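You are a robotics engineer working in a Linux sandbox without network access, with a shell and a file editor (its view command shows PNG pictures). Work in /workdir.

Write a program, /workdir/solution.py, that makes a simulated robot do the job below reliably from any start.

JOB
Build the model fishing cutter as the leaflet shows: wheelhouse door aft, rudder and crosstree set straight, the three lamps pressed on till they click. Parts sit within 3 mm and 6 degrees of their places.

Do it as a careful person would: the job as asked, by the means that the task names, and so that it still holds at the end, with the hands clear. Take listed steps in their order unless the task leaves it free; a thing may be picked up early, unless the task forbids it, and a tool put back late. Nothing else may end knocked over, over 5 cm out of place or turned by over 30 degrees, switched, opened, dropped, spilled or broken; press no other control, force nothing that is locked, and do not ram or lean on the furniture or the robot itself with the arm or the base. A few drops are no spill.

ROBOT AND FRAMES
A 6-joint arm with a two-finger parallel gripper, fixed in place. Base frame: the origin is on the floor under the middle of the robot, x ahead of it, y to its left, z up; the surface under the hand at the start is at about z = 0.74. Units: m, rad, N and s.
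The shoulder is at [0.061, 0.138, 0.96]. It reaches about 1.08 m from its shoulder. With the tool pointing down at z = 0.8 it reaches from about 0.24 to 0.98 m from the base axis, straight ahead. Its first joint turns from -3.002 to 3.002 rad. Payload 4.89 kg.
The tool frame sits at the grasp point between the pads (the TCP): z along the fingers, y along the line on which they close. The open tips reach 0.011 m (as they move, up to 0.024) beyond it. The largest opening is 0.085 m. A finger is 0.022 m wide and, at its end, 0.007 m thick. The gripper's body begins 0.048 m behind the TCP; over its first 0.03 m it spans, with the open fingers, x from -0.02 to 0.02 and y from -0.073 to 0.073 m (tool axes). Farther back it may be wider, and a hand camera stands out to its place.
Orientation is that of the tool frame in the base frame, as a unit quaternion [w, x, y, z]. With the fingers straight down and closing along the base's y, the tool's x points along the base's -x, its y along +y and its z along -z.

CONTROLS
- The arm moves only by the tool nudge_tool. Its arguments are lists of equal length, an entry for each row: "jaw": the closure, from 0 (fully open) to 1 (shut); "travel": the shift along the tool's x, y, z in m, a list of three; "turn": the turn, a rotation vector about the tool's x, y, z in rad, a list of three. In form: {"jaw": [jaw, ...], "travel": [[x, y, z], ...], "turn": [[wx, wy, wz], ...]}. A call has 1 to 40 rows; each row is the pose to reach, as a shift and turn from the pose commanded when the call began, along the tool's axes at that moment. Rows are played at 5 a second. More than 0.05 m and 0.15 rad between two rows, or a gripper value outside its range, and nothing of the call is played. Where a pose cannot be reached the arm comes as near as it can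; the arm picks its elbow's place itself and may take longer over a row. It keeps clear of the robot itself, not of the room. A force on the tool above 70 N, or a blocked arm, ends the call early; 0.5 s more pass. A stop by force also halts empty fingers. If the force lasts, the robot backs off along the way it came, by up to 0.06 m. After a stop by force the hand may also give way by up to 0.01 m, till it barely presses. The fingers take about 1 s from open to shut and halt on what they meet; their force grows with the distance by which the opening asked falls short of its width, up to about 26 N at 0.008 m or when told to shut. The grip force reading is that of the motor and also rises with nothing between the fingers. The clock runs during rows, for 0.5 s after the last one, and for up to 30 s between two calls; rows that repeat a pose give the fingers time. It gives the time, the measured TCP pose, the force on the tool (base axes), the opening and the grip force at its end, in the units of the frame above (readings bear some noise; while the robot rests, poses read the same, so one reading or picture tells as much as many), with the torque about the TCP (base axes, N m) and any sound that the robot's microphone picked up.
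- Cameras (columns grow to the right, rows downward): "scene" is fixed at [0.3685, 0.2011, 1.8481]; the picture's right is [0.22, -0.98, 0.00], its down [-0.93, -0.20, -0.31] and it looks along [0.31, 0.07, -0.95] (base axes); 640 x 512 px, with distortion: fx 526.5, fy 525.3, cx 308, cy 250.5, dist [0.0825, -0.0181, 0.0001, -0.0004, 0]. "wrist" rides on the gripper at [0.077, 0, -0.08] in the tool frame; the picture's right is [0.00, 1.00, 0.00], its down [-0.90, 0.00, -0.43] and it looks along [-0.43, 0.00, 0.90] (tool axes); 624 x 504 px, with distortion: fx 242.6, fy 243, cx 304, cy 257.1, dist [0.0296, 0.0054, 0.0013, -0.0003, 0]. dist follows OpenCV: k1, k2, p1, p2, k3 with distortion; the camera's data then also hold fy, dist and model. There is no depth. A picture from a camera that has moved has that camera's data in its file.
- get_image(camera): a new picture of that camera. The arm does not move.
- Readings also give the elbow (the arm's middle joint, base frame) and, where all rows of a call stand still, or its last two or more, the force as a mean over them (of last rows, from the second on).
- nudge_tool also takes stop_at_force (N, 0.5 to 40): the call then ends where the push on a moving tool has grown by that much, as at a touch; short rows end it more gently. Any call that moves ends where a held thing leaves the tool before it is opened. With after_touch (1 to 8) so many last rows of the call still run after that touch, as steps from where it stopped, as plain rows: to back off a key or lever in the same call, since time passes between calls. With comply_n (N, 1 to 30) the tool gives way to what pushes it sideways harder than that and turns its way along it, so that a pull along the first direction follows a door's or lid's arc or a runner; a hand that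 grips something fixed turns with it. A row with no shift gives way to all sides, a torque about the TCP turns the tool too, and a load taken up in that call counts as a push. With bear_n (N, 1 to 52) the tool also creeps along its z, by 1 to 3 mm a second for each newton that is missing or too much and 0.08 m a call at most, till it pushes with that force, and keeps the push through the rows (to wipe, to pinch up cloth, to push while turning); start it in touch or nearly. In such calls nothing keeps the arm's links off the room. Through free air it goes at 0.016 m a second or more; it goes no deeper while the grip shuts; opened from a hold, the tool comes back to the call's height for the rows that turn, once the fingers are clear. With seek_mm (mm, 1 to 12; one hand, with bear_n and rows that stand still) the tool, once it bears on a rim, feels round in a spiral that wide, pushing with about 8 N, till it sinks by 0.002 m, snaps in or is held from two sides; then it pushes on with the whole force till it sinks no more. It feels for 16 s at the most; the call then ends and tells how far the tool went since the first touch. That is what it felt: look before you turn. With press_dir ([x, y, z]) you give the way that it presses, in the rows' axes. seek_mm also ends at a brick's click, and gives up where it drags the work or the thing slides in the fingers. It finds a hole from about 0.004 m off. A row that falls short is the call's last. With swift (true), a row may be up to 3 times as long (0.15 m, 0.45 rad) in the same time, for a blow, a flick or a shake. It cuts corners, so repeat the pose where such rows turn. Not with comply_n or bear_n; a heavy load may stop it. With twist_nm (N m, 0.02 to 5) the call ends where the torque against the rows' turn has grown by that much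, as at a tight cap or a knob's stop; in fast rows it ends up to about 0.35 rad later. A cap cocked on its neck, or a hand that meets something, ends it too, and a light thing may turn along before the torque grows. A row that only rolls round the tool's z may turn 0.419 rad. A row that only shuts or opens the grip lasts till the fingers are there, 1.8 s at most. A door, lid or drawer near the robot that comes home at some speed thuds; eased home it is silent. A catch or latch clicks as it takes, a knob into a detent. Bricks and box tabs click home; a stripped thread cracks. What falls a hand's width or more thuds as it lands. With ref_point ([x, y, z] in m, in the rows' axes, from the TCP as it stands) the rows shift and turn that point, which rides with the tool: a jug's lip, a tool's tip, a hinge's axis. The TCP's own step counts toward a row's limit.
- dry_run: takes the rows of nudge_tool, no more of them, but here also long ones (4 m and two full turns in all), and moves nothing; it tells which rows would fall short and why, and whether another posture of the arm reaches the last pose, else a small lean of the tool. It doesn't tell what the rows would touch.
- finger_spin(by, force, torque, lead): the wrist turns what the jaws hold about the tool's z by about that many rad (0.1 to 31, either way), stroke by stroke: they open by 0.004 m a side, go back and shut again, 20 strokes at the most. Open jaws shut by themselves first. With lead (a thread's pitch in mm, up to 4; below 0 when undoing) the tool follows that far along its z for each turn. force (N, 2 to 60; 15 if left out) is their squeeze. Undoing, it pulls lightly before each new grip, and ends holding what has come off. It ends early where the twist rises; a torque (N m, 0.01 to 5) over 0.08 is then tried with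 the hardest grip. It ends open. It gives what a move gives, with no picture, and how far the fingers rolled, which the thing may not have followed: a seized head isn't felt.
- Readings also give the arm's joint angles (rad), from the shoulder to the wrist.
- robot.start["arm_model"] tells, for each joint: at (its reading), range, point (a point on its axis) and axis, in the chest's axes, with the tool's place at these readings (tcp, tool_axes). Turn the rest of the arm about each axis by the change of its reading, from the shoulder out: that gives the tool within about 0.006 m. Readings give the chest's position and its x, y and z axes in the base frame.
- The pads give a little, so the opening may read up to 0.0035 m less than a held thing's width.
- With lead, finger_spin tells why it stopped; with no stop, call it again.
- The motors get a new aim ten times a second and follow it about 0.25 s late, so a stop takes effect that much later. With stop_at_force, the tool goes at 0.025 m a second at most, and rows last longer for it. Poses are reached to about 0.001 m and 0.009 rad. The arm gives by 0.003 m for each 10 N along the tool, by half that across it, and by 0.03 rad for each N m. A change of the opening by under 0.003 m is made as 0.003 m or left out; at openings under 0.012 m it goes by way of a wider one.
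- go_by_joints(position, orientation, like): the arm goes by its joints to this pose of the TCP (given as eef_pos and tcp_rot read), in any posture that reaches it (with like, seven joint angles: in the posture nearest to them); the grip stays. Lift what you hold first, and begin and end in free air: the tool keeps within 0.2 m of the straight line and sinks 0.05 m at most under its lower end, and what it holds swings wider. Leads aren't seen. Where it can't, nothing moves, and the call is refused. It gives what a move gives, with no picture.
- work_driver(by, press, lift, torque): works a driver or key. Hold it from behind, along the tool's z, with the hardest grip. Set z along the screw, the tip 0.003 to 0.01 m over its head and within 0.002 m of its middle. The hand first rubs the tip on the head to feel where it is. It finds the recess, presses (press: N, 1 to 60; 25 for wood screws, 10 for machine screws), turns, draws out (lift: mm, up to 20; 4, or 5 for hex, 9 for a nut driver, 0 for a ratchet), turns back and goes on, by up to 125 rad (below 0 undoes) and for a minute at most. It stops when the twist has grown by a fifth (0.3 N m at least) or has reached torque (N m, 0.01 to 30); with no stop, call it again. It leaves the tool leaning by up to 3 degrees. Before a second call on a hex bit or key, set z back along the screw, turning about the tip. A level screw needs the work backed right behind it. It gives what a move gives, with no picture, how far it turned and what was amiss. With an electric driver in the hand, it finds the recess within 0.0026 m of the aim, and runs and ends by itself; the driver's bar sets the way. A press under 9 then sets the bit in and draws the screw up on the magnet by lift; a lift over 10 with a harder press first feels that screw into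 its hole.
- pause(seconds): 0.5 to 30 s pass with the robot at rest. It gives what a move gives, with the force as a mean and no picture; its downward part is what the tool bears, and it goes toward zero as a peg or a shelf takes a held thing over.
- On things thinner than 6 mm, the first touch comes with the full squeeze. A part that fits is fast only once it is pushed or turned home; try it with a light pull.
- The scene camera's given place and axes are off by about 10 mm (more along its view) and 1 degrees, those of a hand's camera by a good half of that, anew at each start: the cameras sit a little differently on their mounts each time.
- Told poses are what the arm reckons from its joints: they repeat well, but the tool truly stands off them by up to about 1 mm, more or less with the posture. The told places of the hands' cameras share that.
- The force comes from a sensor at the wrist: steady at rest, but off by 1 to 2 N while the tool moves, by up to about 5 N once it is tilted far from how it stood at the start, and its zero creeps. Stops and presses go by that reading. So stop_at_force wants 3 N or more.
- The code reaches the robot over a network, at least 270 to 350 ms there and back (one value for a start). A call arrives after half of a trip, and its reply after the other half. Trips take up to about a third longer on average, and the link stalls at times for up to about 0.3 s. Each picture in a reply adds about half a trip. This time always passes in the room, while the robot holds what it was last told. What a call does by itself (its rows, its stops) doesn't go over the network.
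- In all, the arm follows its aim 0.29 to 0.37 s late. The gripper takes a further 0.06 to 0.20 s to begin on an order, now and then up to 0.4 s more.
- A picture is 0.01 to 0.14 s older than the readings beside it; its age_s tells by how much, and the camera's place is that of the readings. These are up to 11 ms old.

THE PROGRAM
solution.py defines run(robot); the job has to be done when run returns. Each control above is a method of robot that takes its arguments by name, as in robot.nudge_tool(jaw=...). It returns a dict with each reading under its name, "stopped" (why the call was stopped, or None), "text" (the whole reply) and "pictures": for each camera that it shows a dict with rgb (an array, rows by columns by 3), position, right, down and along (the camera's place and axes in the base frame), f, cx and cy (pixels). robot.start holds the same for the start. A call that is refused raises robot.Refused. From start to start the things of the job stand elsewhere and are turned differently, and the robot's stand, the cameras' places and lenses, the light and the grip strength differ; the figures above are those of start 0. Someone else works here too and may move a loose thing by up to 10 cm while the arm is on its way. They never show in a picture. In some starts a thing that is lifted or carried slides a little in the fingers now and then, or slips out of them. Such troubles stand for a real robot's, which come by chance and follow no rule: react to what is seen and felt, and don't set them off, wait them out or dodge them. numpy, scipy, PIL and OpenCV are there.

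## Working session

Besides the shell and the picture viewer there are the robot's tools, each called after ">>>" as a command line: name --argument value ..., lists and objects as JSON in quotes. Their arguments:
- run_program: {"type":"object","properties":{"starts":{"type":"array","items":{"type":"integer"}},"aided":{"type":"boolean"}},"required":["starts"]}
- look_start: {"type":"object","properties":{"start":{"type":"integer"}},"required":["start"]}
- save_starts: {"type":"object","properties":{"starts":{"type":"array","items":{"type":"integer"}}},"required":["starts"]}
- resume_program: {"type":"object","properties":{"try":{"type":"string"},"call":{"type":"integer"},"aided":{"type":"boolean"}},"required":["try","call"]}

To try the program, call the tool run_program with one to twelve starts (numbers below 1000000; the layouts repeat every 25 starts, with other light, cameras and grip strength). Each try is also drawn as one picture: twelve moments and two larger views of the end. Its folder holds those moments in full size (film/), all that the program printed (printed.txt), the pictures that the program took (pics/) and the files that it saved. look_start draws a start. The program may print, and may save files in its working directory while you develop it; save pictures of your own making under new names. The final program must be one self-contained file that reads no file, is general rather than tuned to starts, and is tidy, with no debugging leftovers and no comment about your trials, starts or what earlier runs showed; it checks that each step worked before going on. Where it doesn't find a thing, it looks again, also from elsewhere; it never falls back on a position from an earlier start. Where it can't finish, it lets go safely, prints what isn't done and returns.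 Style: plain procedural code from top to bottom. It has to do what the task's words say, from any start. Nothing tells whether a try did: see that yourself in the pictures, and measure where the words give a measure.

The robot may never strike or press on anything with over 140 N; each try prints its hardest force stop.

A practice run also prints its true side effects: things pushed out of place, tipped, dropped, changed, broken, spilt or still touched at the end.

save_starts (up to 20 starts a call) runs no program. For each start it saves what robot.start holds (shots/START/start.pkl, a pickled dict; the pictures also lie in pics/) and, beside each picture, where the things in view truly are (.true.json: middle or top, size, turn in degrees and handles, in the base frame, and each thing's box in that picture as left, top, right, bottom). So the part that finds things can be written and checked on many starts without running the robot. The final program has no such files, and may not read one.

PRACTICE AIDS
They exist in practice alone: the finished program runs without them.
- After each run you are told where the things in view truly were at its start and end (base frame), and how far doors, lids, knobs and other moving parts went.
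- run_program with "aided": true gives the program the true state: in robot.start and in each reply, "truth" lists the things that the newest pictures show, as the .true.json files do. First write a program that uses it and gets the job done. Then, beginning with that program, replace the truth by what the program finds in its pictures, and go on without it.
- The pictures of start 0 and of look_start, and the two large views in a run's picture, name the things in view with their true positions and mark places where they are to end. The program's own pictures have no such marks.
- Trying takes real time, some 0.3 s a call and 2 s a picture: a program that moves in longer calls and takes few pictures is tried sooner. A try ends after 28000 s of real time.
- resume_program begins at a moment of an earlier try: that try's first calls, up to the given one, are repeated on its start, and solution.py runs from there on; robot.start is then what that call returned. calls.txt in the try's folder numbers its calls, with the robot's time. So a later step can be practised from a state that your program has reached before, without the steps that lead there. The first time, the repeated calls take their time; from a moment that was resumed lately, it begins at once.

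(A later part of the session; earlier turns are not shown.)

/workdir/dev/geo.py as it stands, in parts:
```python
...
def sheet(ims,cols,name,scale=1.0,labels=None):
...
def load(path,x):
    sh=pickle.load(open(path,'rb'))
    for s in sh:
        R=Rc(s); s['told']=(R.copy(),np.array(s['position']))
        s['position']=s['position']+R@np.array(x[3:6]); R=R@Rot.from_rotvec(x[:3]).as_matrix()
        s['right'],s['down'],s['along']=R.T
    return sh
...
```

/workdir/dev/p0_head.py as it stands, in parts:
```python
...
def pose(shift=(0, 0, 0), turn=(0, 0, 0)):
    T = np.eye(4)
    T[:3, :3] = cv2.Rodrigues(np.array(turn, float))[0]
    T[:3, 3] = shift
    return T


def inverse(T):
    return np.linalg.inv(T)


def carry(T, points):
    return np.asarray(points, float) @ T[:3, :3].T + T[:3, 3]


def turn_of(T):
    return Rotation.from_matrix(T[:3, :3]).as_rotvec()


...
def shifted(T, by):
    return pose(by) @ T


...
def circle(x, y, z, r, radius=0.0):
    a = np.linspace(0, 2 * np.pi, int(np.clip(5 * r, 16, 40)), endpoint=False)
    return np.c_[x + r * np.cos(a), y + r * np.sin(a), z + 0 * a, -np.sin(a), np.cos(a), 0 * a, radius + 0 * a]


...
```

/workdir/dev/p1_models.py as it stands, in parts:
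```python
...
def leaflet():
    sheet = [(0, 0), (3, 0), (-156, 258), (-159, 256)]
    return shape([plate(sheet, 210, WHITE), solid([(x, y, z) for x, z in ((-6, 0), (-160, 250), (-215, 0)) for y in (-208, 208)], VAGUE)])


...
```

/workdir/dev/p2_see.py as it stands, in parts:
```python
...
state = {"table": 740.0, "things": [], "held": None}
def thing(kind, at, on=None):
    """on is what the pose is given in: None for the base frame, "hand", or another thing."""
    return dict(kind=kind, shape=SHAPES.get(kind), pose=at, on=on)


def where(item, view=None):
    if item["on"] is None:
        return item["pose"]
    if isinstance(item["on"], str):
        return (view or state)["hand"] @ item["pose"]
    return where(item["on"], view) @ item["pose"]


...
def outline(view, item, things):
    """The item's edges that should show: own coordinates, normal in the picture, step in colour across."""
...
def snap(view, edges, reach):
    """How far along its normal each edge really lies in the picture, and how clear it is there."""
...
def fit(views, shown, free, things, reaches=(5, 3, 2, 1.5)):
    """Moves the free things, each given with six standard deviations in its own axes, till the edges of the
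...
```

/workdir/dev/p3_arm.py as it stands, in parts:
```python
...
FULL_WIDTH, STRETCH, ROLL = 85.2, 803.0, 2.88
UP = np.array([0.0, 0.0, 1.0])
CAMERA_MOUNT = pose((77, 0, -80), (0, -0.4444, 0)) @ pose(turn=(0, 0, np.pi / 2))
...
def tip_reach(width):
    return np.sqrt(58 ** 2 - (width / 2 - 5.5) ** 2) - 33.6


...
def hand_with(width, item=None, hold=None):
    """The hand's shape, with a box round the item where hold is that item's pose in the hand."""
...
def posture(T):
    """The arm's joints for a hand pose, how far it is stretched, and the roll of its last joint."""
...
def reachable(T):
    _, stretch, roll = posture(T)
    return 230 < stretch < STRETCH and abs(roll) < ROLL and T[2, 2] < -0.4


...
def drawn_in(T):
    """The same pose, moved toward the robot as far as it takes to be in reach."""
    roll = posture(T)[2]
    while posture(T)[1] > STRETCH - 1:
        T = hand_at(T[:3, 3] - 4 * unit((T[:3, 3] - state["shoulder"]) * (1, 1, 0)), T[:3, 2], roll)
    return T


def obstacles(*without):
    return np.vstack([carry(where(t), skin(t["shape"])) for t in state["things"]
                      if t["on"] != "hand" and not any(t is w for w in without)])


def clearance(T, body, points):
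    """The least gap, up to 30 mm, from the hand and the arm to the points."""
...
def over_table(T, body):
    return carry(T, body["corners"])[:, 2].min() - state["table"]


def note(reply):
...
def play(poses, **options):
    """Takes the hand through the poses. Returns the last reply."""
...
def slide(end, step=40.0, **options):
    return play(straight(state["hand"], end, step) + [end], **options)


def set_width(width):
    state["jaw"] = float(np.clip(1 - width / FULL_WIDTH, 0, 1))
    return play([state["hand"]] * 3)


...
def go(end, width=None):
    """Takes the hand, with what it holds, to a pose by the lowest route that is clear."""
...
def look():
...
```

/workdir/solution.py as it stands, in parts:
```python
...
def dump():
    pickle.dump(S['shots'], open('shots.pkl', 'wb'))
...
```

```bash
cd /workdir/dev; sed -i 's/(-215, 0))/(-186, 0))/' p1_models.py; cat > p4_plan.py <<'E'

# ---------------------------------------------------------------- how each part may be held


def turns(n, height=None):
    """The poses that look alike: n turns about z and, with a height, the same upside down."""
    alike = [pose(turn=(0, 0, 2 * np.pi * k / n)) for k in range(n)]
    return alike + ([T @ pose((0, 0, height), (np.pi, 0, 0)) for T in alike] if height else [])


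def grip(x, z, width, lowest=1.5, lengthwise=False):
    return dict(frame=pose((x, 0, z), (0, 0, np.pi / 2 * lengthwise)), width=width, lowest=lowest)


ALIKE = {"casing": turns(1), "wheelhouse": turns(1), "roof": turns(2, 8.5), "funnel": turns(24), "hatch": turns(2),
         "box": turns(2), "capstan": turns(24), "crosstree": turns(2, 8.7), "lifebuoy": turns(24, 10),
         "red lamp": turns(24), "green lamp": turns(24), "yellow lamp": turns(24), "main mast": turns(24),
         "mizzen mast": turns(1), "flag": turns(1), "rudder": turns(1)}
GRIPS = {"casing": [grip(6, 14, 56)], "wheelhouse": [grip(0, 33, 49.5), grip(0, 33, 48, lengthwise=True)],
         "roof": [grip(0, 5, 58), grip(0, 5, 56, lengthwise=True)], "funnel": [grip(0, 36, 20)],
         "hatch": [grip(0, 12, 56, 8.5), grip(0, 12, 50, 8.5, True)], "box": [grip(0, 17, 48, 7), grip(0, 17, 28, 7, True)],
         "capstan": [grip(0, 20, 24)], "crosstree": [grip(0, 5, 14, lengthwise=True), grip(0, 5, 68)],
         "lifebuoy": [grip(0, 5, 33, 1.0)], "red lamp": [grip(0, 18.5, 14.6)], "green lamp": [grip(0, 18.5, 14.6)],
         "yellow lamp": [grip(0, 18.5, 14.6)], "main mast": [grip(0, 94, 11.5)], "mizzen mast": [grip(0, 101, 11.6)],
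         "flag": [grip(0, 20, 14)], "rudder": [grip(-8, 12, 11.6, 3)]}
OPEN_TO_TAKE, OPEN_TO_LEAVE, STAND_OFF = 15.0, 9.0, 50.0


def backed(T, by):
    return T @ pose((0, 0, -by))


def lean(T):
    return np.arccos(np.clip(-T[2, 2], -1, 1))


def seated_hand(body, hold, width, lowest, ups):
    """Raises a hand, given in the part's axes, till its pads clear what the part rests on."""
    tip = tip_reach(width)
    hand = backed(hold, tip - 10)
    for up in ups:
        floor = (body["corners"] @ up).min() + (lowest if up[2] > 0.9 else 1.5)
        hand = shifted(hand, up * max(0, floor - (carry(hand, [(-11, 0, tip), (11, 0, tip)]) @ up).min()))
    middle = carry(inverse(hand), hold[:3, 3])
    return hand if abs(middle[0]) < 10 and middle[2] < tip + 1.5 else None


def best_end(places, hand, width, opening, rise, points):
    """The cheapest of the part's look-alike poses for this hand, as (cost, pose)."""
    ranked = []
    for P in places:
        T = P @ hand
        way = [T, backed(T, STAND_OFF), shifted(T, UP * rise)]
        if all(reachable(W) for W in way) and over_table(T, hand_with(width)) > 0.5:
            _, stretch, roll = posture(way[1])
            ranked.append((0.15 * roll ** 2 + (max(0, stretch - 770) / 25) ** 2, P, way))
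    best = (np.inf, None)
    for cost, P, way in sorted(ranked, key=lambda r: r[0]):
        if cost < best[0]:
            gap = min(clearance(W, hand_with(min(width + opening, FULL_WIDTH)), points) for W in way)
            gap = min(gap, clearance(way[0], hand_with(width), points))
            if gap > 1.5:
                best = min(best, (cost + (max(0, 12 - gap) / 5) ** 2, P), key=lambda b: b[0])
    return best


def plan_hold(item, start, ends, rise, lean_cost=12.0):
    """The best way to hold the item on its way from start to one of the ends, or None."""
    kind, points, best = item["kind"], obstacles(item), dict(cost=np.inf)
    for choice, side, pitch in itertools.product(GRIPS[kind], turns(2)[:1 + len(ALIKE[kind]) % 2], np.radians(sorted(range(-165, 181, 15), key=abs))):
        hold, width = choice["frame"] @ side @ pose(turn=(0, pitch, 0)) @ pose(turn=(np.pi, 0, 0)), choice["width"]
        starts, stops = ([P @ S for P in places for S in ALIKE[kind] if abs((P @ S @ hold)[2, 1]) < 0.13 and lean(P @ S @ hold) < 1.12]
                         for places in ([start], ends))
        if not starts or not stops:
            continue
        cost = 3 * lean(starts[0] @ hold) ** 2 + lean_cost * lean(stops[0] @ hold) ** 2
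        hand = seated_hand(item["shape"], hold, width, choice["lowest"], [starts[0][2, :3], stops[0][2, :3]])
        if hand is None or cost > best["cost"]:
            continue
        take_cost, take = best_end(starts, hand, width, OPEN_TO_TAKE, 35, points)
        if cost + take_cost < best["cost"]:
            leave_cost, leave = best_end(stops, hand, width, OPEN_TO_LEAVE, rise + 12, points)
            if cost + take_cost + leave_cost < best["cost"]:
                best = dict(cost=cost + take_cost + leave_cost, hand=hand, width=width, start=take, end=leave)
    return best if best["cost"] < np.inf else None
E
cat > p9_dev.py <<'E'

# DEV ------------------------------------------------------------
import pickle, time, os
np.set_printoptions(precision=2, suppress=True, linewidth=220)
def log(*a): print(*a, flush=True)
def keep(view, picture):
    n = state["shots"] = state.get("shots", -1) + 1
    view["n"] = n; view["raw"] = picture["rgb"]; log("   picture", n)
def draw(view, shown, name, k=2):
    im = cv2.resize(view["raw"], None, fx=k, fy=k, interpolation=cv2.INTER_CUBIC).copy()
    for t in shown:
        e = outline(view, t, state["things"]); o, w = snap(view, e, 2)
        for p, a, b in zip(e["uv"], o, w):
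            q = (p + 0.5) * k - 0.5
            cv2.circle(im, (int(q[0] * 8), int(q[1] * 8)), 7, (0, 0, 255) if (b > 0 and abs(a) < 1) else (255, 0, 255), -1, cv2.LINE_AA, 3)
    cv2.imwrite("o%03d_%s.jpg" % (view["n"], name.replace(" ", "_")), im[:, :, ::-1])
    idx = lambda t: [i for i, u in enumerate(state["things"]) if u is t][0]
    pickle.dump(dict(raw=view["raw"], rgbgain=state["gain"], hand=view["hand"], lens=view["lens"], dist=view["dist"], cam=state["camera"]["pose"], width=state["width"], table=state["table"], name=name,
                     things=[(t["kind"], t["pose"], t["on"] if not isinstance(t["on"], dict) else idx(t["on"])) for t in state["things"]]), open("v%03d.pkl" % view["n"], "wb"))
def six(T): return np.r_[T[:3, 3], np.degrees(turn_of(T))].round(2)
E
cat > e1.py <<'E'

def flat(x, y, yaw): return pose((x, y, 739.1), (0, 0, np.radians(yaw)))
def lying(x, y, yaw): return flat(x, y, yaw) @ pose((0, 0, 7.3), (0, np.pi / 2, 0)) @ pose((0, 0, -12))
def setup(robot):
    state.update(robot=robot, offset=np.array([1.13, -0.54, 0]), shoulder=np.array([60, 0, 960.]), jaw=0.0, table=739.1)
    note(robot.start)
    state["camera"] = thing("camera", CAMERA_MOUNT @ pose((-1.503, 0.159, 17.647), (0.00145, 0.00665, 0.01057)), "hand")
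    R = flat(657.14, 209.26, -73)
    W = dict(hull=flat(713.29, -133.46, -89.81), rack=R, leaflet=flat(933.5, -498, 180), casing=flat(713.5, -475.7, 34.5), wheelhouse=flat(540.2, -253.2, -28.1),
             roof=flat(859.7, -338.9, 67.6), funnel=flat(481.3, -403.9, 0), hatch=flat(583.4, -351.5, -122.4), lifebuoy=flat(824, -74, 170), box=flat(568.5, -461.6, 113.6),
             box2=flat(891, -129, 158), capstan=flat(558.7, 11.5, 0), crosstree=flat(548.4, -591.9, 161.1), rudder=R @ pose((0, -169.7, 71), (0, -0.045, 0)), flag=R @ pose((0, -112.8, 26), (0, -0.044, 0)))
    W.update({"red lamp": lying(461, -293, 27), "green lamp": lying(875, 230, 0), "yellow lamp": lying(579, -120, 0), "main mast": R @ pose((0.3, 0.3, 12)), "mizzen mast": R @ pose((0, -57, 12), (0, -0.025, 0))})
    T = {k: thing(k.rstrip("2"), P) for k, P in W.items()}
    state["things"] = list(T.values())
    return T

def take(item, plan):
    item["pose"], item["on"] = plan["start"], None
    go(backed(item["pose"] @ plan["hand"], STAND_OFF), min(plan["width"] + OPEN_TO_TAKE, FULL_WIDTH))
    view = look(); before = item["pose"]
    up = item["pose"][2, 2] > 0.9
    sd = (3, 3, 0.3, 0, 0, 0.1 * (len(ALIKE[item["kind"]]) < 5)) if up else (0.3, 3, 3, 0.3, 0, 0)
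    share = fit([view], [item], [(item, sd)], state["things"], (8, 5, 3, 2, 1.5))
    log(" close", item["kind"], np.round(share, 2), six(inverse(before) @ item["pose"])); draw(view, [item], "close " + item["kind"])
    slide(item["pose"] @ plan["hand"], 5, stop_at_force=10)
    state["jaw"] = 1.0; play([state["hand"]] * 4)
    item["pose"] = inverse(state["hand"]) @ item["pose"]; item["pose"][1, 3] = inverse(plan["hand"])[1, 3]; item["on"] = "hand"; state["held"] = item
    slide(shifted(state["hand"], UP * 35), 10)

def hover(item, plan, carrier, seat, depth, gap=8):
    hull = state["things"][0]
    goal = lambda h: shifted(where(carrier) @ seat, UP * h) @ inverse(item["pose"])
    go(drawn_in(goal(depth + gap + 25))); slide(goal(depth + gap))
    view = look(); before = item["pose"], hull["pose"], carrier["pose"]
    shown = [item, hull] + [carrier] * (carrier is not hull)
    free = [(item, (1.5, 1.5, 1, .03, .03, .03 * (len(ALIKE[item["kind"]]) < 5))), (hull, (1, 1, .5, 0, 0, .005))] + [(carrier, (1, 1, 0.2, 0, 0, 0))] * (carrier is not hull)
    share = fit([view], shown, free, state["things"], (5, 3, 2, 1.5))
    log(" hover", item["kind"], np.round(share, 2), six(inverse(before[0]) @ item["pose"]), "hull", six(inverse(before[1]) @ hull["pose"]), six(inverse(before[2]) @ carrier["pose"])); draw(view, shown, "hover " + item["kind"])
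    return goal

def height(item, carrier, seat): return (inverse(where(carrier) @ seat) @ where(item))[:3, 3]

def leave(item, plan, carrier, seat):
    item["pose"] = inverse(where(carrier)) @ where(item); item["on"] = carrier; state["held"] = None
    set_width(plan["width"] + OPEN_TO_LEAVE); play([state["hand"]] * 2)
    slide(backed(state["hand"], STAND_OFF), 12)
    view = look(); hull = state["things"][0]
    share = fit([view], [item, hull], [(item, (2, 2, 2, .03, .03, .05 * (len(ALIKE[item["kind"]]) < 5))), (hull, (1, 1, .5, 0, 0, .005))], state["things"])
    log(" placed", item["kind"], np.round(share, 2), six(inverse(seat) @ item["pose"])); draw(view, [item, hull], "placed " + item["kind"])

def do(T, name, carrier, at, depth, push=5):
    item, carrier = T[name], T[carrier]; log("==", name, "t", state.get("t"))
    t0 = time.time(); plan = plan_hold(item, where(item), [where(carrier) @ pose(at)], depth)
    if plan is None: return log("no plan")
    log(" plan", round(plan["cost"], 2), plan["width"], "lean", np.degrees([lean(plan["start"] @ plan["hand"]), lean(plan["end"] @ plan["hand"])]), round(time.time() - t0, 1))
    seat = inverse(where(carrier)) @ plan["end"]
    take(item, plan); goal = hover(item, plan, carrier, seat, depth)
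    slide(goal(depth + 3), 3); log("  at", height(item, carrier, seat))
    r = slide(goal(max(depth - 6, -3)), 1, stop_at_force=4); log("  at", height(item, carrier, seat), r["text"][:200] if r["stopped"] else "")
    if r["stopped"] and height(item, carrier, seat)[2] > 2:
        r = play([state["hand"]] * 2, bear_n=8, seek_mm=3, press_dir=(-state["hand"][2, :3]).tolist()); log("  seek", height(item, carrier, seat), r["text"][:600])
    if height(item, carrier, seat)[2] > 6:
        r = slide(shifted(state["hand"], UP * (4 - height(item, carrier, seat)[2])), 3, stop_at_force=6); log("  at", height(item, carrier, seat))
    r = slide(shifted(state["hand"], UP * (-4 - height(item, carrier, seat)[2] - push / 2.3)), 1, stop_at_force=push); log("  end", height(item, carrier, seat), r["text"][:400])
    leave(item, plan, carrier, seat)

def run(robot):
    T = setup(robot)
    do(T, "casing", "hull", (-81.5, 0, 82), 80)
    do(T, "rudder", "hull", (-193.3, 0, 76), 24)
    do(T, "wheelhouse", "hull", (-101.5, 0, 102), 60)
    do(T, "funnel", "casing", (32, 0, 20), 20)
    do(T, "roof", "hull", (-101.5, 0, 142.2), 20)
    do(T, "red lamp", "hull", (-101.5, 16, 150.7), 11.5, 25)
    do(T, "hatch", "hull", (5.5, 0, 86.3), 7.5)
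    do(T, "box", "hull", (55.5, 0, 84.4), 4.3)
    do(T, "capstan", "hull", (139.5, 0, 82), 16)
    do(T, "box2", "box", (0, 0, 18.7), 4.3)
    do(T, "lifebuoy", "hatch", (0, 0, 15.5), 15.5)
    do(T, "mizzen mast", "hull", (-154.5, 0, 82), 22)
    do(T, "main mast", "hull", (95.5, 0, 82), 22)
    do(T, "flag", "mizzen mast", (0, 0, 119.3), 18)
    do(T, "crosstree", "main mast", (0, 0, 105), 35)
E
cat p0_head.py p1_models.py p2_see.py p3_arm.py p4_plan.py p9_dev.py e1.py > ../solution.py
cat > t3.py <<'E'
import pickle
exec(open('../solution.py').read())
class R: start=pickle.load(open('../shots/11/start.pkl','rb'))
T=setup(R)
for name,c,at,d in [("casing", "hull", (-81.5, 0, 82), 80),("rudder", "hull", (-193.3, 0, 76), 24),("wheelhouse", "hull", (-101.5, 0, 102), 60),("funnel", "casing", (32, 0, 20), 20),("roof", "hull", (-101.5, 0, 142.2), 20),("red lamp", "hull", (-101.5, 16, 150.7), 11.5),("hatch", "hull", (5.5, 0, 86.3), 7.5),("box", "hull", (55.5, 0, 84.4), 4.3),("capstan", "hull", (139.5, 0, 82), 16),("box2", "box", (0, 0, 18.7), 4.3),("lifebuoy", "hatch", (0, 0, 15.5), 15.5),("mizzen mast", "hull", (-154.5, 0, 82), 22),("main mast", "hull", (95.5, 0, 82), 22),("flag", "mizzen mast", (0, 0, 119.3), 18),("crosstree", "main mast", (0, 0, 105), 35),("yellow lamp","main mast",(0,0,128.5),11.5)]:
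    t0=time.time(); it=T[name]; p=plan_hold(it,where(it),[where(T[c])@pose(at)],d)
    if p is None: print(name,None,time.time()-t0)
    else: print(name,round(p['cost'],2),p['width'],np.degrees([lean(p['start']@p['hand']),lean(p['end']@p['hand'])]),six(p['hand']),round(time.time()-t0,1))
    it['pose']=pose(at); it['on']=T[c]
E
python t3.py
```

```text
casing 3.77 56 [0. 0.] [  6.    -0.    23.86   0.   180.     0.  ] 0.3
rudder 8.73 11.6 [2.58 0.  ] [ -8.   -0.   26.4   0.  180.    0. ] 0.1
wheelhouse 0.5 48 [0. 0.] [   0.     -0.     44.37  127.28 -127.28   -0.  ] 0.1
funnel 0.99 20 [0. 0.] [  0.     0.    50.23 180.     0.     0.  ] 0.3
roof 2.93 58 [0. 0.] [  0.     0.    20.83 180.     0.     0.  ] 0.2
red lamp 12.47 14.6 [45. 45.] [ 19.21   0.    28.66 166.3    0.   -68.88] 0.5
hatch 5.28 56 [15. 15.] [ -2.55   0.    30.53 178.46  -0.    23.49] 0.4
box 2.54 48 [15. 15.] [  2.94   0.    30.49 178.46   0.   -23.49] 0.2
capstan 1.05 24 [0. 0.] [  0.     0.    34.03 180.     0.     0.  ] 0.7
box2 3.65 48 [0. 0.] [  0.     0.    28.37 180.     0.     0.  ] 0.1
lifebuoy 5.61 33 [15. 15.] [   3.45    0.    -16.9    23.49    0.   -178.46] 12.7
mizzen mast 1.7 11.6 [1.43 0.  ] [ -0.   -0.  115.4   0.  180.    0. ] 0.1
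main mast 0.0 11.5 [0. 0.] [  0.    0.  108.4 180.    0.    0. ] 0.1
flag 3.04 14 [2.52 0.  ] [ -0.    -0.    34.38   0.   180.     0.  ] 0.2
crosstree 0.24 68 [0. 0.] [   0.      0.     -9.66    0.      0.   -180.  ] 0.4
yellow lamp None 0.16109013557434082
```

```bash
cd /workdir/dev; sed -i 's|(max(0, 12 - gap) / 5) \*\* 2|(max(0, 7 - gap) / 4) ** 2|' p4_plan.py; cat p0_head.py p1_models.py p2_see.py p3_arm.py p4_plan.py p9_dev.py e1.py > ../solution.py
```

```text
(no output)
```

>>> run_program --starts '[11]' --aided true

```text
start 11: the program ran to its end; ended at 562 s after 238 calls; force stops 0; side effects: none; picture: runs/008_start11/film.png
truly, at the start (base frame, m): cutter hull middle [0.713, -0.132, 0.821], turned -90.0 degrees; engine casing middle [0.713, -0.476, 0.76], turned 34.0 degrees; wheelhouse middle [0.54, -0.253, 0.76], turned -28.0 degrees; wheelhouse roof middle [0.859, -0.339, 0.744], turned 68.0 degrees; funnel middle [0.48, -0.404, 0.764], turned -137.0 degrees; fish hatch middle [0.582, -0.351, 0.755], turned -123.0 degrees; lifebuoy middle [0.824, -0.074, 0.745], turned 170.0 degrees; fish box middle [0.568, -0.461, 0.751], turned 114.0 degrees; fish box middle [0.891, -0.129, 0.751], turned 158.0 degrees; capstan middle [0.558, 0.012, 0.752], turned -140.0 degrees; main mast middle [0.657, 0.21, 0.822], turned -73.0 degrees; crosstree middle [0.547, -0.592, 0.744], turned 161.0 degrees; mizzen mast middle [0.592, 0.226, 0.82], turned -73.0 degrees; danish flag middle [0.543, 0.195, 0.782], turned -73.0 degrees; rudder middle [0.488, 0.18, 0.792], turned -73.0 degrees; red side lamp middle [0.461, -0.293, 0.747], turned 27.0 degrees
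truly, at the end (base frame, m): cutter hull middle [0.713, -0.132, 0.821], turned -90.0 degrees; engine casing middle [0.712, -0.052, 0.842], turned -90.0 degrees; wheelhouse middle [0.712, -0.031, 0.862], turned -90.0 degrees; wheelhouse roof middle [0.712, -0.032, 0.886], turned 90.0 degrees; funnel middle [0.712, -0.084, 0.866], turned -140.0 degrees; fish hatch middle [0.713, -0.139, 0.842], turned -90.0 degrees; lifebuoy middle [0.713, -0.139, 0.848], turned -132.0 degrees; fish box middle [0.713, -0.189, 0.835], turned 90.0 degrees; fish box middle [0.713, -0.189, 0.853], turned 90.0 degrees; capstan middle [0.713, -0.273, 0.834], turned 178.0 degrees; main mast middle [0.806, -0.269, 0.746], turned -161.0 degrees; crosstree middle [0.685, -0.256, 0.837], turned -148.0 degrees; mizzen mast middle [0.601, 0.217, 0.821], turned -71.0 degrees; danish flag middle [0.69, 0.032, 0.834], turned -99.0 degrees; rudder middle [0.712, 0.081, 0.798], turned -90.0 degrees; red side lamp middle [0.728, -0.032, 0.904], turned -179.0 degrees
0.8] 13.6 
  at [ 0.01 -0.39  4.29]
   play 12 {'stop_at_force': 5} [0.1 0.1 0.3] [ 0.8 -0.9  0.4] 13.6 
  end [-0.12 -0.02 -5.9 ] time: 516.1
eef_pos: [0.7141, 0.0246, 0.9636]
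tcp_rot: [-0.012, 0.683, 0.73, -0.017]
ft_force: [0.8, -0.9, 0.4]
torque: [0.14, 0.08, -0.03]
width: 0.0136
gripper_force: 42.8
joint angles: [-0.164, 0.443, 0.0, 1.478, 1.883, 1.585, 1.34]
elbow: [0.2409, -0.0229, 1.344]
joints allow a turn about the tool's z of: [1.571, -4.363]
chest position: [-0.0, -0.0, 0.9599]
chest axes: [[1.0, 0.0, 0.0], [0.0, 
   play 3 {} [0. 0. 0.] [ 0.7 -0.8  0.3] 23.1 
   play 2 {} [0. 0. 0.] [ 0.7 -0.8  0.3] 23.1 
   play 6 {} [-0.3 -0.1 -0.6] [-0.3 -0.9 -0.2] 23.1 
   picture 41
 placed flag [0.11 0.81] [-0.71 -0.51 -6.5   0.14 -0.62  1.13]
== crosstree t None
 plan 0.08 68 lean [0.   0.66] 0.3
  go [ 548. -592.  807.] height 957 gap 21.7 wanted 20
   play 30 {} [ 0.3  0.3 -0.9] [ 0.  -0.1  0.7] 83.1 
   picture 42
 close crosstree [1.] [-0.06 -0.03 -0.16  0.    0.   -0.18]
   play 11 {'stop_at_force': 10} [-0.4  0.2 -0.2] [ 0.1 -0.9  0.3] 83.1 
   play 4 {} [0.  0.  0.2] [-0.2 -0.9  0.6] 68.0 
   play 5 {} [0. 0. 0.] [-0.2 -0.6  0. ] 68.0 
  go [ 712. -230. 1007.] height 882 gap 22.3 wanted 20
   play 16 {} [-0.5 -0.7  1.7] [-0.3 -1.  -0.3] 68.0 
   play 2 {} [ 0.1 -0.6  0.1] [ 0.  -1.  -0.1] 68.0 
   picture 43
 hover crosstree [0.62 0.8  0.24] [-0.29 -0.14 -0.01 -0.1   1.17  0.38] hull [ 0.43 -0.12 -0.35  0.    0.   -0.01] [ 0.32 -0.52 -0.01  0.   -0.    0.  ]
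   play 3 {} [ 0.4  1.1 -0.7] [-0.1 -1.3 -0.1] 68.0 
  at [ 0.17 -1.59 37.27]
   play 10 {'stop_at_force': 4} [-0.3 -1.   0.6] [ 0.4 -0.8  0.1] 68.0 
  at [-0.31  0.73 29.6 ] 
   play 10 {'stop_at_force': 6} [ 0.1  0.  -0.1] [-0.3 -1.3  0.2] 68.0 
  at [-0.37  0.97  3.9 ]
   play 12 {'stop_at_force': 5} [0.2 0.6 0.1] [-0.3 -1.2 -0.2] 68.0 
  end [-0.23  0.46 -6.11] time: 556.4
eef_pos: [0.7107, -0.2301, 0.9328]
tcp_rot: [-0.009, 0.258, 0.966, 0.006]
ft_force: [-0.3, -1.2, -0.2]
torque: [0.18, -0.07, -0.02]
width: 0.068
gripper_force: 41.7
joint angles: [-0.538, 0.541, 0.0, 1.417, 1.936, 1.566, -0.014]
elbow: [0.2511, -0.1061, 1.3241]
joints allow a turn about the tool's z of: [2.967, -2.967]
chest position: [-0.0, -0.0, 0.9599]
chest axes: [[1.0, 0.0, 0.0], 
   play 3 {} [-0.1 -0.1  0. ] [-0.2 -1.3 -0.3] 77.2 
   play 2 {} [0.  0.1 0. ] [-0.1 -1.1 -0.2] 77.2 
   play 6 {} [ 0.1 -0.1  0.3] [ 0.3 -0.4 -0.6] 77.2 
   picture 44
 placed crosstree [0.21 0.79] [ 0.05  0.81 -6.75 -0.03  0.31  0.73]
```

```bash
cd /workdir/runs/008_start11; grep -E "^(==| plan| close| hover|  at|  end|  seek| placed)|stop_at_force': [45]\}|25\}|1.0 " printed.txt | grep -v "^   play.*{}" | cut -c1-190 | head -150
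```

```text
== casing t None
 plan 1.53 56 lean [0. 0.] 0.4
 close casing [0.98] [-0.01 -0.27 -0.29  0.    0.   -0.03]
 hover casing [0.75 0.89] [ 0.29  0.13 -0.07  0.05  0.02  0.17] hull [ 0.12 -0.04  0.34  0.    0.   -0.03] [ 0.12 -0.04  0.34  0.    0.   -0.03]
  at [ 0.11  0.06 82.69]
   play 10 {'stop_at_force': 4} [ 0.4 -0.3  0.4] [ 0.6 -0.3  0. ] 55.9 
  at [ 0.31  0.32 74.39] 
  at [0.41 0.02 4.19]
   play 12 {'stop_at_force': 5} [ 0.1 -0.1  6.3] [ 0.4 -0.5  0.3] 55.9 stopped in row 8: the force on the tool changed by as much as was asked; the commanded pose now lies on the row's line,
  end [0.51 0.12 0.09] time: 37.9
 placed casing [0.83 0.86] [ 0.4  -0.03 -0.26 -0.    0.08 -0.33]
== rudder t None
 plan 3.83 11.6 lean [2.58 0.  ] 0.1
 close rudder [0.72] [-0.64 -0.2  -0.13  0.   -0.   -0.09]
 hover rudder [0.83 0.98] [ 0.98  0.28 -1.06  0.29  1.06  0.04] hull [-0.47 -0.08  0.24  0.    0.    0.01] [-0.47 -0.08  0.24  0.    0.    0.01]
  at [-0.83  0.18 26.96]
   play 10 {'stop_at_force': 4} [ 0.2 -0.4 -0.2] [ 1.2 -1.3  0.8] 12.1 
  at [ 0.38  0.14 17.79] 
  at [0.78 0.44 4.09]
   play 12 {'stop_at_force': 5} [-0.2 -0.2  4.9] [ 0.7 -1.   1.2] 12.1 stopped in row 10: the force on the tool changed by as much as was asked; the commanded pose now lies on the row's line
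  end [ 0.98  0.24 -1.31] time: 71.3
 placed rudder [0.99 0.84] [-0.14 -0.09  0.06  0.12 -2.33 -0.62]
== wheelhouse t None
 plan 0.33 49.5 lean [0. 0.] 0.1
 close wheelhouse [0.88] [-0.11  0.04 -0.01  0.    0.    0.  ]
 hover wheelhouse [0.86 0.85] [ 0.74  0.27 -0.38  0.12 -0.41  0.21] hull [ 0.18 -0.06 -0.05  0.    0.    0.02] [ 0.18 -0.06 -0.05  0.    0.    0.02]
  at [ 0.54  0.46 62.93]
   play 10 {'stop_at_force': 4} [ 0.5  0.7 -0.1] [ 0.1 -0.2  0.2] 50.0 
  at [-0.62  0.6  53.93] 
  at [-0.33 -0.2   4.13]
   play 12 {'stop_at_force': 5} [ 0.2 -0.2  5.7] [1. 0. 1.] 50.0 stopped in row 9: the force on the tool changed by as much as was asked; the commanded pose now lies on the row's line, as fa
  end [-0.06 -0.07 -0.47] time: 111.7
 placed wheelhouse [0.76 0.85] [-0.1  -0.29 -0.47  0.13 -0.21  0.2 ]
== funnel t None
 plan 0.1 20 lean [0.   0.08] 0.1
 close funnel [0.96] [ 0.15  0.25 -0.06  0.    0.    0.  ]
 hover funnel [0.85 0.85 0.65] [-0.95 -0.24 -1.06 -0.42  0.2  -0.  ] hull [ 0.18 -0.06 -0.36  0.    0.   -0.  ] [0.09 0.01 0.02 0.   0.   0.  ]
  at [ 0.13 -0.2  23.72]
   play 11 {'stop_at_force': 4} [ 0.2 -0.1  0.1] [-0.2  0.   0. ] 19.6 
  at [-0.23  0.04 14.11] 
  at [-0.    0.26  4.01]
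   play 12 {'stop_at_force': 5} [0.1 0.  5.8] [ 0.3 -0.5  1. ] 19.6 stopped in row 9: the force on the tool changed by as much as was asked; the commanded pose now lies on the row's line, as
  end [-0.06  0.17 -0.39] time: 147.3
 placed funnel [0.82 0.85] [ 0.2   0.34 -0.52  0.23  0.21 -0.4 ]
== roof t None
 plan 1.03 56 lean [0. 0.] 0.1
 close roof [0.93] [-0.05 -0.11 -0.09  0.    0.   -0.04]
 hover roof [0.56 0.86] [ 0.14 -0.02 -0.46 -0.12 -0.09  0.  ] hull [-0.03  0.13 -0.45  0.    0.    0.01] [-0.03  0.13 -0.45  0.    0.    0.01]
  at [-0.18 -0.16 23.04]
   play 11 {'stop_at_force': 4} [ 0.   0.2 -0.3] [ 0.3 -0.7  0. ] 55.9 
  at [ 0.12 -0.08 13.73] 
  at [-0.08 -0.28  4.43]
   play 12 {'stop_at_force': 5} [0.3 0.  6. ] [0.6 0.  0.9] 55.9 stopped in row 10: the force on the tool changed by as much as was asked; the commanded pose now lies on the row's line, as f
  end [-0.08 -0.58 -0.17] time: 181.5
 placed roof [0.78 0.85] [ 0.04 -0.35 -0.83 -0.61  0.33 -0.16]
== red lamp t None
 plan 10.12 14.6 lean [45. 45.] 0.5
 close red lamp [0.78] [-0.04  0.03 -0.34 -0.    0.    0.  ]
 hover red lamp [0.51 0.83] [ 0.44 -0.51  0.49  0.3  -0.13  0.  ] hull [-0.18  0.15  0.23  0.    0.    0.08] [-0.18  0.15  0.23  0.    0.    0.08]
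  at [-0.7  -0.07 14.31]
   play 10 {'stop_at_force': 4} [ 0.4 -0.   4.7] [-1.6  1.9  0.4] 14.8 stopped in row 7: the force on the tool changed by as much as was asked; the commanded pose now lies on the row's line,
  at [-0.4  -0.15 10.25] time: 214.7
  seek [-0.78 -0.35  2.29] time: 218.1
   play 19 {'stop_at_force': 25} [-0.1  0.3 15.5] [0.4 1.7 3.7] 14.8 stopped in row 16: the force on the tool changed by as much as was asked; the commanded pose now lies on the row's line, 
  end [-0.93 -0.65  0.78] time: 222.2
 placed red lamp [0.68 0.88] [-2.95  0.08  0.09 -0.18  0.35  0.54]
== hatch t None
 plan 2.87 56 lean [15. 15.] 0.3
 close hatch [0.36] [-0.21  0.14  0.04  0.    0.   -0.67]
 hover hatch [0.86 0.88] [ 0.03  0.04 -0.25  0.3  -0.14  0.2 ] hull [ 0.03 -0.01  0.43  0.    0.   -0.15] [ 0.03 -0.01  0.43  0.    0.   -0.15]
  at [-0.94  0.36  9.93]
   play 10 {'stop_at_force': 4} [-0.4 -0.2  0.4] [ 0.2 -1.3  0.4] 55.9 
  at [-0.08  0.28  1.95] 
   play 10 {'stop_at_force': 5} [0.3 0.1 6.2] [ 0.2 -1.7  0.6] 55.9 stopped in row 6: the force on the tool changed by as much as was asked; the commanded pose now lies on the row's line, as
  end [-0.02  0.02  0.05] time: 256.5
 placed hatch [0.72 0.9 ] [ 0.15  0.04  0.33 -0.41  0.45 -0.13]
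== box t None
 plan 1.28 48 lean [15. 15.] 0.2
 close box [0.82] [ 0.16 -0.23  0.22  0.    0.   -0.11]
 hover box [0.67 0.8 ] [-0.38  0.11 -0.02  0.35 -0.09 -0.42] hull [ 0.35 -0.07 -0.09  0.    0.   -0.04] [ 0.35 -0.07 -0.09  0.    0.   -0.04]
  at [-0.32  0.11  7.11]
   play 10 {'stop_at_force': 4} [-0.4 -0.3  1.3] [-1.1  0.8  2.2] 47.9 
  at [-0.16  0.45 -0.39] 
   play 7 {'stop_at_force': 5} [0.  0.3 5.9] [-1.1  0.8  1. ] 47.9 stopped in row 4: the force on the tool changed by as much as was asked; the commanded pose now lies on the row's line, as 
  end [-0.08  0.4  -0.26] time: 289.7
 placed box [0.78 0.87] [-0.17  0.46 -0.45  0.17  0.16 -0.12]
== capstan t None
 plan 0.03 24 lean [0. 0.] 0.1
 close capstan [0.57] [0.47 0.2  0.08 0.   0.   0.  ]
 hover capstan [0.59 0.85] [-0.31 -0.07 -0.47 -0.11 -0.21  0.  ] hull [-0.16 -0.08 -0.21  0.    0.    0.01] [-0.16 -0.08 -0.21  0.    0.    0.01]
  at [-0.41 -0.01 18.47]
   play 10 {'stop_at_force': 4} [-0.1  0.   0.1] [ 0.6 -2.7  1. ] 23.6 
  at [ 0.11  0.25 10.07] 
  at [0.06 0.16 3.67]
   play 11 {'stop_at_force': 5} [ 0.  -0.2  5.2] [-0.3 -0.5  1. ] 23.6 stopped in row 9: the force on the tool changed by as much as was asked; the commanded pose now lies on the row's line,
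  end [-0.11  0.26 -0.93] time: 325.0
 placed capstan [0.74 0.8 ] [ 0.62  0.11 -0.26  0.26 -0.08 -0.2 ]
== box2 t None
 plan 1.34 48 lean [0.   0.23] 0.1
 close box [0.7] [ 0.17 -0.1   0.18  0.    0.    0.65]
 hover box [0.59 0.94 0.79] [-0.11  0.18 -0.    0.25  0.6  -0.29] hull [ 0.08 -0.03  0.14  0.    0.   -0.02] [ 0.15 -0.33 -0.01  0.    0.   -0.  ]
  at [0.17 0.06 7.71]
   play 11 {'stop_at_force': 4} [ 0.  -0.2  1.2] [-0.7 -0.6  3.5] 47.9 
  at [-0.13  0.03 -0.5 ] 
   play 7 {'stop_at_force': 5} [ 0.1 -0.1  5.7] [-0.2 -0.8  1.4] 47.9 stopped in row 4: the force on the tool changed by as much as was asked; the commanded pose now lies on the row's line, 
  end [-0.31 -0.15 -0.5 ] time: 357.9
 placed box [0.63 0.94] [-0.08 -0.05 -0.87 -0.03  0.03 -0.15]
== lifebuoy t None
 plan 2.86 33 lean [0.   0.61] 13.9
 close lifebuoy [0.34] [ 0.03 -0.52 -2.01 -3.46 -0.    0.  ]
 hover lifebuoy [0.35 0.92 0.91] [-0.14 -0.59  0.06  0.26 -0.52 -0.  ] hull [-0.17 -0.26 -0.04  0.    0.   -0.  ] [-0.31 -0.07 -0.1  -0.    0.    0.  ]
  at [ -0.24  -0.22 -18.35]
   play 10 {'stop_at_force': 4} [ 0.3 -0.4  0. ] [ 0.  -0.6  0.3] 32.8 
  at [ 0.51 -0.33 -9.54] 
   play 5 {'stop_at_force': 5} [-0.1  0.1 -0.3] [-0.4 -0.7 -0.3] 32.8 
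  end [  0.44  -0.26 -12.64] time: 403.8
 placed lifebuoy [0.23 0.93] [ -0.33  -0.28 -12.26  -0.07  -0.1    0.5 ]
== mizzen mast t None
 plan 0.59 11.6 lean [1.43 0.  ] 0.0
 close mizzen mast [0.16] [-0.27  3.17 -0.01  0.   -0.    6.16]
 hover mizzen mast [0.17 0.9 ] [ 0.49 -0.39 -0.01  0.38  0.2  -0.08] hull [-0.19 -0.07  0.25  0.    0.   -0.01] [-0.19 -0.07  0.25  0.    0.   -0.01]
  at [ 1.29  0.74 24.66]
   play 10 {'stop_at_force': 4} [-0.2  1.1  0.2] [-0.2 -1.   0.1] 0.0 
  at [-0.61 -0.16 16.16] 
  at [-0.41 -0.36  3.66]
   play 11 {'stop_at_force': 5} [ 0.1 -0.1 -0.1] [ 0.4 -0.9 -0.1] 0.0 
  end [-0.31 -0.26 -6.24] time: 436.3
 placed mizzen mast [0.18 0.9 ] [-0.44 -2.37 -6.43 -1.52 -0.27  2.55]
== main mast t None
 plan 0.0 11.5 lean [0. 0.] 0.1
 close main mast [0.3] [-1.01  0.8  -0.04  0.    0.    0.  ]
 hover main mast [0.26 0.83] [ 0.21  0.31 -0.05 -0.42  0.17 -0.  ] hull [ 0.34  0.01 -0.56  0.    0.   -0.02] [ 0.34  0.01 -0.56  0.    0.   -0.02]
  at [-0.96 -0.28 25.55]
   play 11 {'stop_at_force': 4} [-0.2 -0.5  6. ] [-0.2 -0.6  0. ] 11.2 stopped in row 7: the force on the tool changed by as much as was asked; the commanded pose now lies on the row's line,
  at [-0.22  0.25 21.95] time: 470.6
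  seek [ 0.88  2.26 18.66] time: 473.7
  at [0.36 1.96 3.46]
   play 11 {'stop_at_force': 5} [0.2 0.  0.5] [ 0.8 -0.4  0.1] 0.0 
  end [ 0.18  1.86 -5.64] time: 479.1
 placed main mast [0.16 0.8 ] [ 0.16  0.63 -5.76 -0.65  0.07 -0.02]
== flag t None
 plan 0.97 14 lean [2.52 1.55] 0.1
 close flag [0.12] [ 1.45  3.55  0.02  0.   -0.    7.16]
  go [ 714.   23. 1020.] height 925 gap 21.0 wanted 20
 hover flag [0.17 0.89 0.17] [-0.33 -0.47 -0.12  1.02  0.2  -1.15] hull [-0.47  0.07  0.32  0.    0.   -0.02] [-0.22 -0.25 -0.01  0.   -0.    0.  ]
  at [-0.31 -0.32 20.98]
   play 10 {'stop_at_force': 4} [ 0.2  0.5 -0.4] [ 0.2 -0.5  0.1] 13.6 
  at [-0.34 -0.27 11.6 ] 
  at [ 0.01 -0.39  4.29]
   play 12 {'stop_at_force': 5} [0.1 0.1 0.3] [ 0.8 -0.9  0.4] 13.6 
```

View /workdir/runs/008_start11/film.png

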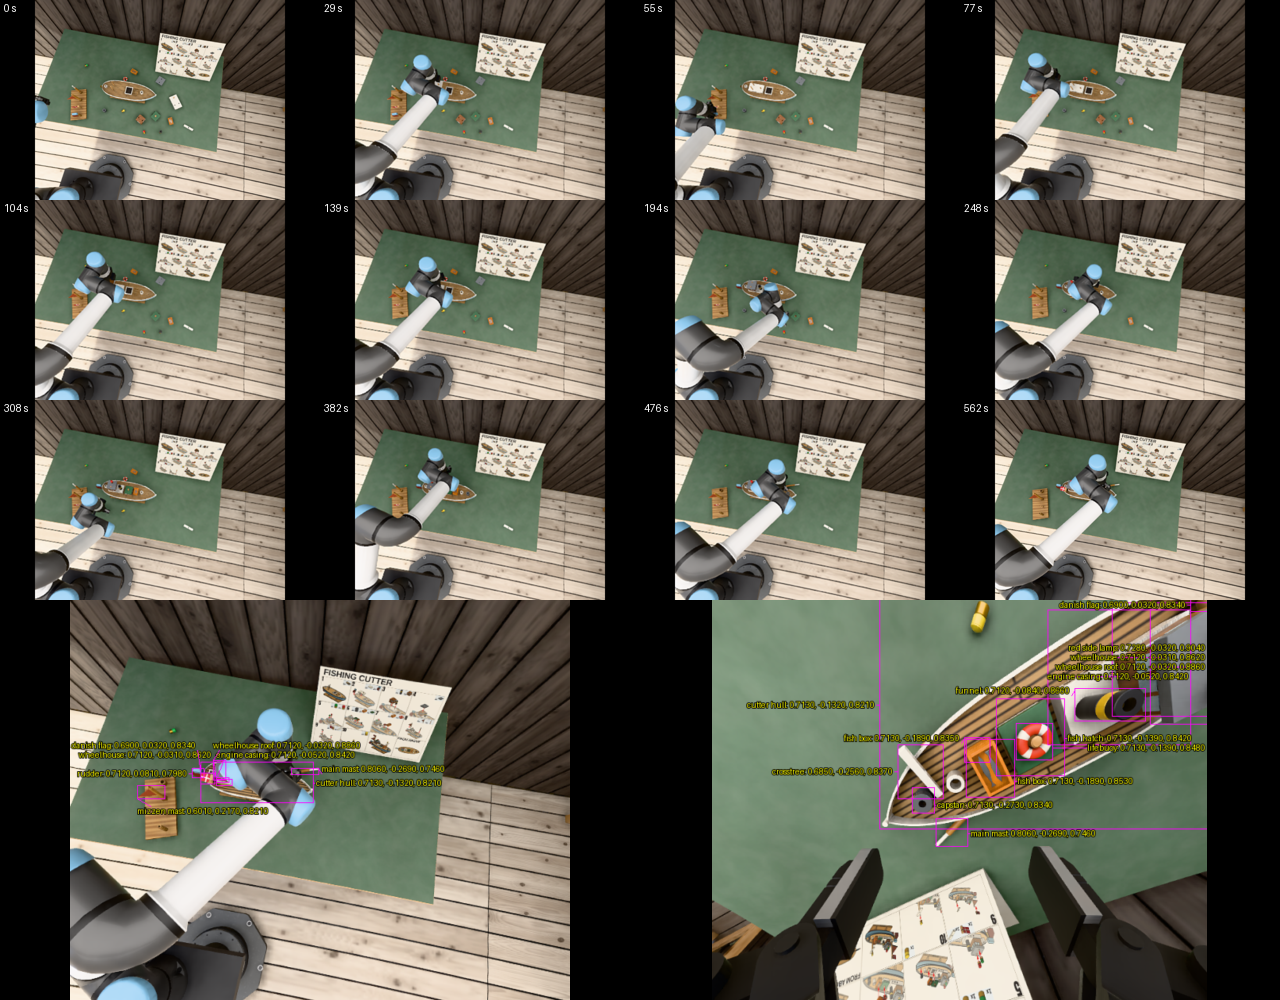

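```bash
cd /workdir/runs/008_start11; ls pics | head -3; sed -n '/== rudder/,/hover rudder/p' printed.txt | cut -c1-200; sed -n '/== mizzen/,/placed main/p' printed.txt | grep -vE "^(eef|tcp|joint|elbow|chest|width|gripper)" | cut -c1-250; grep -n -i "click\|sound\|heard" printed.txt calls.txt | head; cd /workdir/dev; python -c "
from geo import *
import glob
fs=[glob.glob('../runs/008_start11/o%03d*'%i)[0] for i in (3,4,33,36,37,39)]
sheet([cv2.imread(f)[200:900,250:1000,::-1] for f in fs],3,'a.png',0.66)"
```

```text
000_scene.json
000_scene.png
000_wrist.json
== rudder t None
 plan 3.83 11.6 lean [2.58 0.  ] 0.1
  go [492. 171. 886.] height 946 gap 15.0 wanted 12.7
   play 15 {} [-0.2  0.4 -1.6] [ 0.4 -1.1  0.1] 26.9 
   picture 3
 close rudder [0.72] [-0.64 -0.2  -0.13  0.   -0.   -0.09]
   play 11 {'stop_at_force': 10} [ 0.1 -0.4 -0.1] [-0.6 -0.5  0.3] 26.9 
   play 4 {} [0.1 0.  0.1] [-0.6 -0.4  0.5] 12.1 
   play 5 {} [-0.1 -0.1  0.5] [ 0.6  0.2 -0.6] 12.1 
  go [713.  67. 899.] height 871 gap 1.8 wanted -7.5
   play 9 {} [ 0.4 -0.1  0.1] [-0.1 -0.3  0.3] 12.1 
   play 2 {} [-0.9 -0.1  0.1] [ 0.7 -0.8  0.2] 12.1 
   picture 4
 hover rudder [0.83 0.98] [ 0.98  0.28 -1.06  0.29  1.06  0.04] hull [-0.47 -0.08  0.24  0.    0.    0.01] [-0.47 -0.08  0.24  0.    0.    0.01]
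== mizzen mast t None
 plan 0.59 11.6 lean [1.43 0.  ] 0.0
  go [601. 197. 916.] height 976 gap 18.5 wanted 16.5
   play 16 {} [-1.1 -0.4  0.3] [ 0.2 -0.1  0.4] 26.4 
   picture 33
 close mizzen mast [0.16] [-0.27  3.17 -0.01  0.   -0.    6.16]
   play 12 {'stop_at_force': 10} [-2.6 -0.1 46. ] [-0.5  0.3  2.4] 26.4 stopped in row 4: the force on the tool changed by as much as was asked; the commanded pose now lies on the row's line, as far along as the tool got
   play 4 {} [-1.2 -0.2 -0.1] [ 0.1 -0.1  0. ] 0.0 
   play 5 {} [-0.1 -0.1  0.2] [-0.2 -0.1 -0.4] 0.0 
  go [ 713.   21. 1038.] height 948 gap 17.2 wanted 11.4
   play 8 {} [ 1.7  0.6 -0.9] [-1.2  0.  -0.1] 0.0 
   play 2 {} [-0.7  0.2  0.2] [-0.4 -0.3  0.3] 0.0 
   picture 34
 hover mizzen mast [0.17 0.9 ] [ 0.49 -0.39 -0.01  0.38  0.2  -0.08] hull [-0.19 -0.07  0.25  0.    0.   -0.01] [-0.19 -0.07  0.25  0.    0.   -0.01]
   play 3 {} [ 0.7 -0.8 -0.3] [-0.6 -0.7  0. ] 0.0 
  at [ 1.29  0.74 24.66]
   play 10 {'stop_at_force': 4} [-0.2  1.1  0.2] [-0.2 -1.   0.1] 0.0 
  at [-0.61 -0.16 16.16] 
   play 6 {'stop_at_force': 6} [-0.2 -0.2 -0.3] [-0.4 -0.8  0.3] 0.0 
  at [-0.41 -0.36  3.66]
   play 11 {'stop_at_force': 5} [ 0.1 -0.1 -0.1] [ 0.4 -0.9 -0.1] 0.0 
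  end [-0.31 -0.26 -6.24] time: 436.3
ft_force: [0.4, -0.9, -0.1]
torque: [0.14, 0.03, -0.02]
   play 3 {} [ 0.  -0.1  0.1] [ 0.8 -0.7  0. ] 20.7 
   play 2 {} [0. 0. 0.] [ 0.5 -0.8  0.1] 20.7 
   play 6 {} [-0.3  0.2  0.2] [ 0.5 -0.9 -1.2] 20.7 
   picture 35
 placed mizzen mast [0.18 0.9 ] [-0.44 -2.37 -6.43 -1.52 -0.27  2.55]
== main mast t None
 plan 0.0 11.5 lean [0. 0.] 0.1
  go [658. 209. 909.] height 939 gap 9.6 wanted 7.6
   play 31 {} [ 0.3 -0.5 -1. ] [-1.  -0.4 -0.3] 26.9 
   picture 36
 close main mast [0.3] [-1.01  0.8  -0.04  0.    0.    0.  ]
   play 11 {'stop_at_force': 10} [-0.2  0.4  0.2] [-0.3  0.   0. ] 26.9 
   play 4 {} [0.  0.  0.2] [-0.2 -0.3  0. ] 11.2 
   play 5 {} [ 0.  -0.6 -0.2] [ 0.  -0.3 -1.1] 11.2 
  go [ 714. -228.  986.] height 1075 gap 13.4 wanted 11.2
   play 22 {} [ 0.6 -0.1 -1.4] [-0.1 -0.4  0. ] 11.2 
   play 2 {} [-0.4 -0.1 -1. ] [-0.5 -0.5  0.4] 11.2 
   picture 37
 hover main mast [0.26 0.83] [ 0.21  0.31 -0.05 -0.42  0.17 -0.  ] hull [ 0.34  0.01 -0.56  0.    0.   -0.02] [ 0.34  0.01 -0.56  0.    0.   -0.02]
   play 3 {} [ 0.7 -0.4  0.6] [-0.7 -0.2 -0.7] 11.2 
  at [-0.96 -0.28 25.55]
   play 11 {'stop_at_force': 4} [-0.2 -0.5  6. ] [-0.2 -0.6  0. ] 11.2 stopped in row 7: the force on the tool changed by as much as was asked; the commanded pose now lies on the row's line, as far along as the tool got
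  at [-0.22  0.25 21.95] time: 470.6
ft_force: [-0.2, -0.6, 0.0]
torque: [0.12, -0.08, -0.02]
   play 2 {'bear_n': 8, 'seek_mm': 3, 'press_dir': [-0.0017915395743299967, 0.008761748230704872, 0.9999600102773588]} [-1.  -1.  -3.3] [ 0.1  0.5 -0.2] 0.0 stopped in row 2: the held thing left the tool; the commanded pose is now the measured one
  seek [ 0.88  2.26 18.66] time: 473.7
ft_force: [0.1, 0.5, -0.2]
mean force: [0.07, -0.4, 7.08]
torque: [-0.05, -0.03, -0.02]
the tool went since the first touch: [-0.0015, -0.001, -0.0033]
heard: thud
stopped in row 2: the held thing left the tool; the commanded p
   play 6 {'stop_at_force': 6} [ 0.6  0.  -0.5] [-0.4  0.3 -0.2] 0.0 
  at [0.36 1.96 3.46]
   play 11 {'stop_at_force': 5} [0.2 0.  0.5] [ 0.8 -0.4  0.1] 0.0 
  end [ 0.18  1.86 -5.64] time: 479.1
ft_force: [0.8, -0.4, 0.1]
torque: [0.04, 0.11, -0.02]
   play 3 {} [0.  0.  0.1] [ 0.8 -0.5  0.3] 20.7 
   play 2 {} [0. 0. 0.] [ 0.9 -0.5  0.2] 20.7 
   play 6 {} [-0.7 -0.5 -0.4] [-0.7 -0.4 -0.5] 20.7 
   picture 38
 placed main mast [0.16 0.8 ] [ 0.16  0.63 -5.76 -0.65  0.07 -0.02]
printed.txt:511:heard: thud
```

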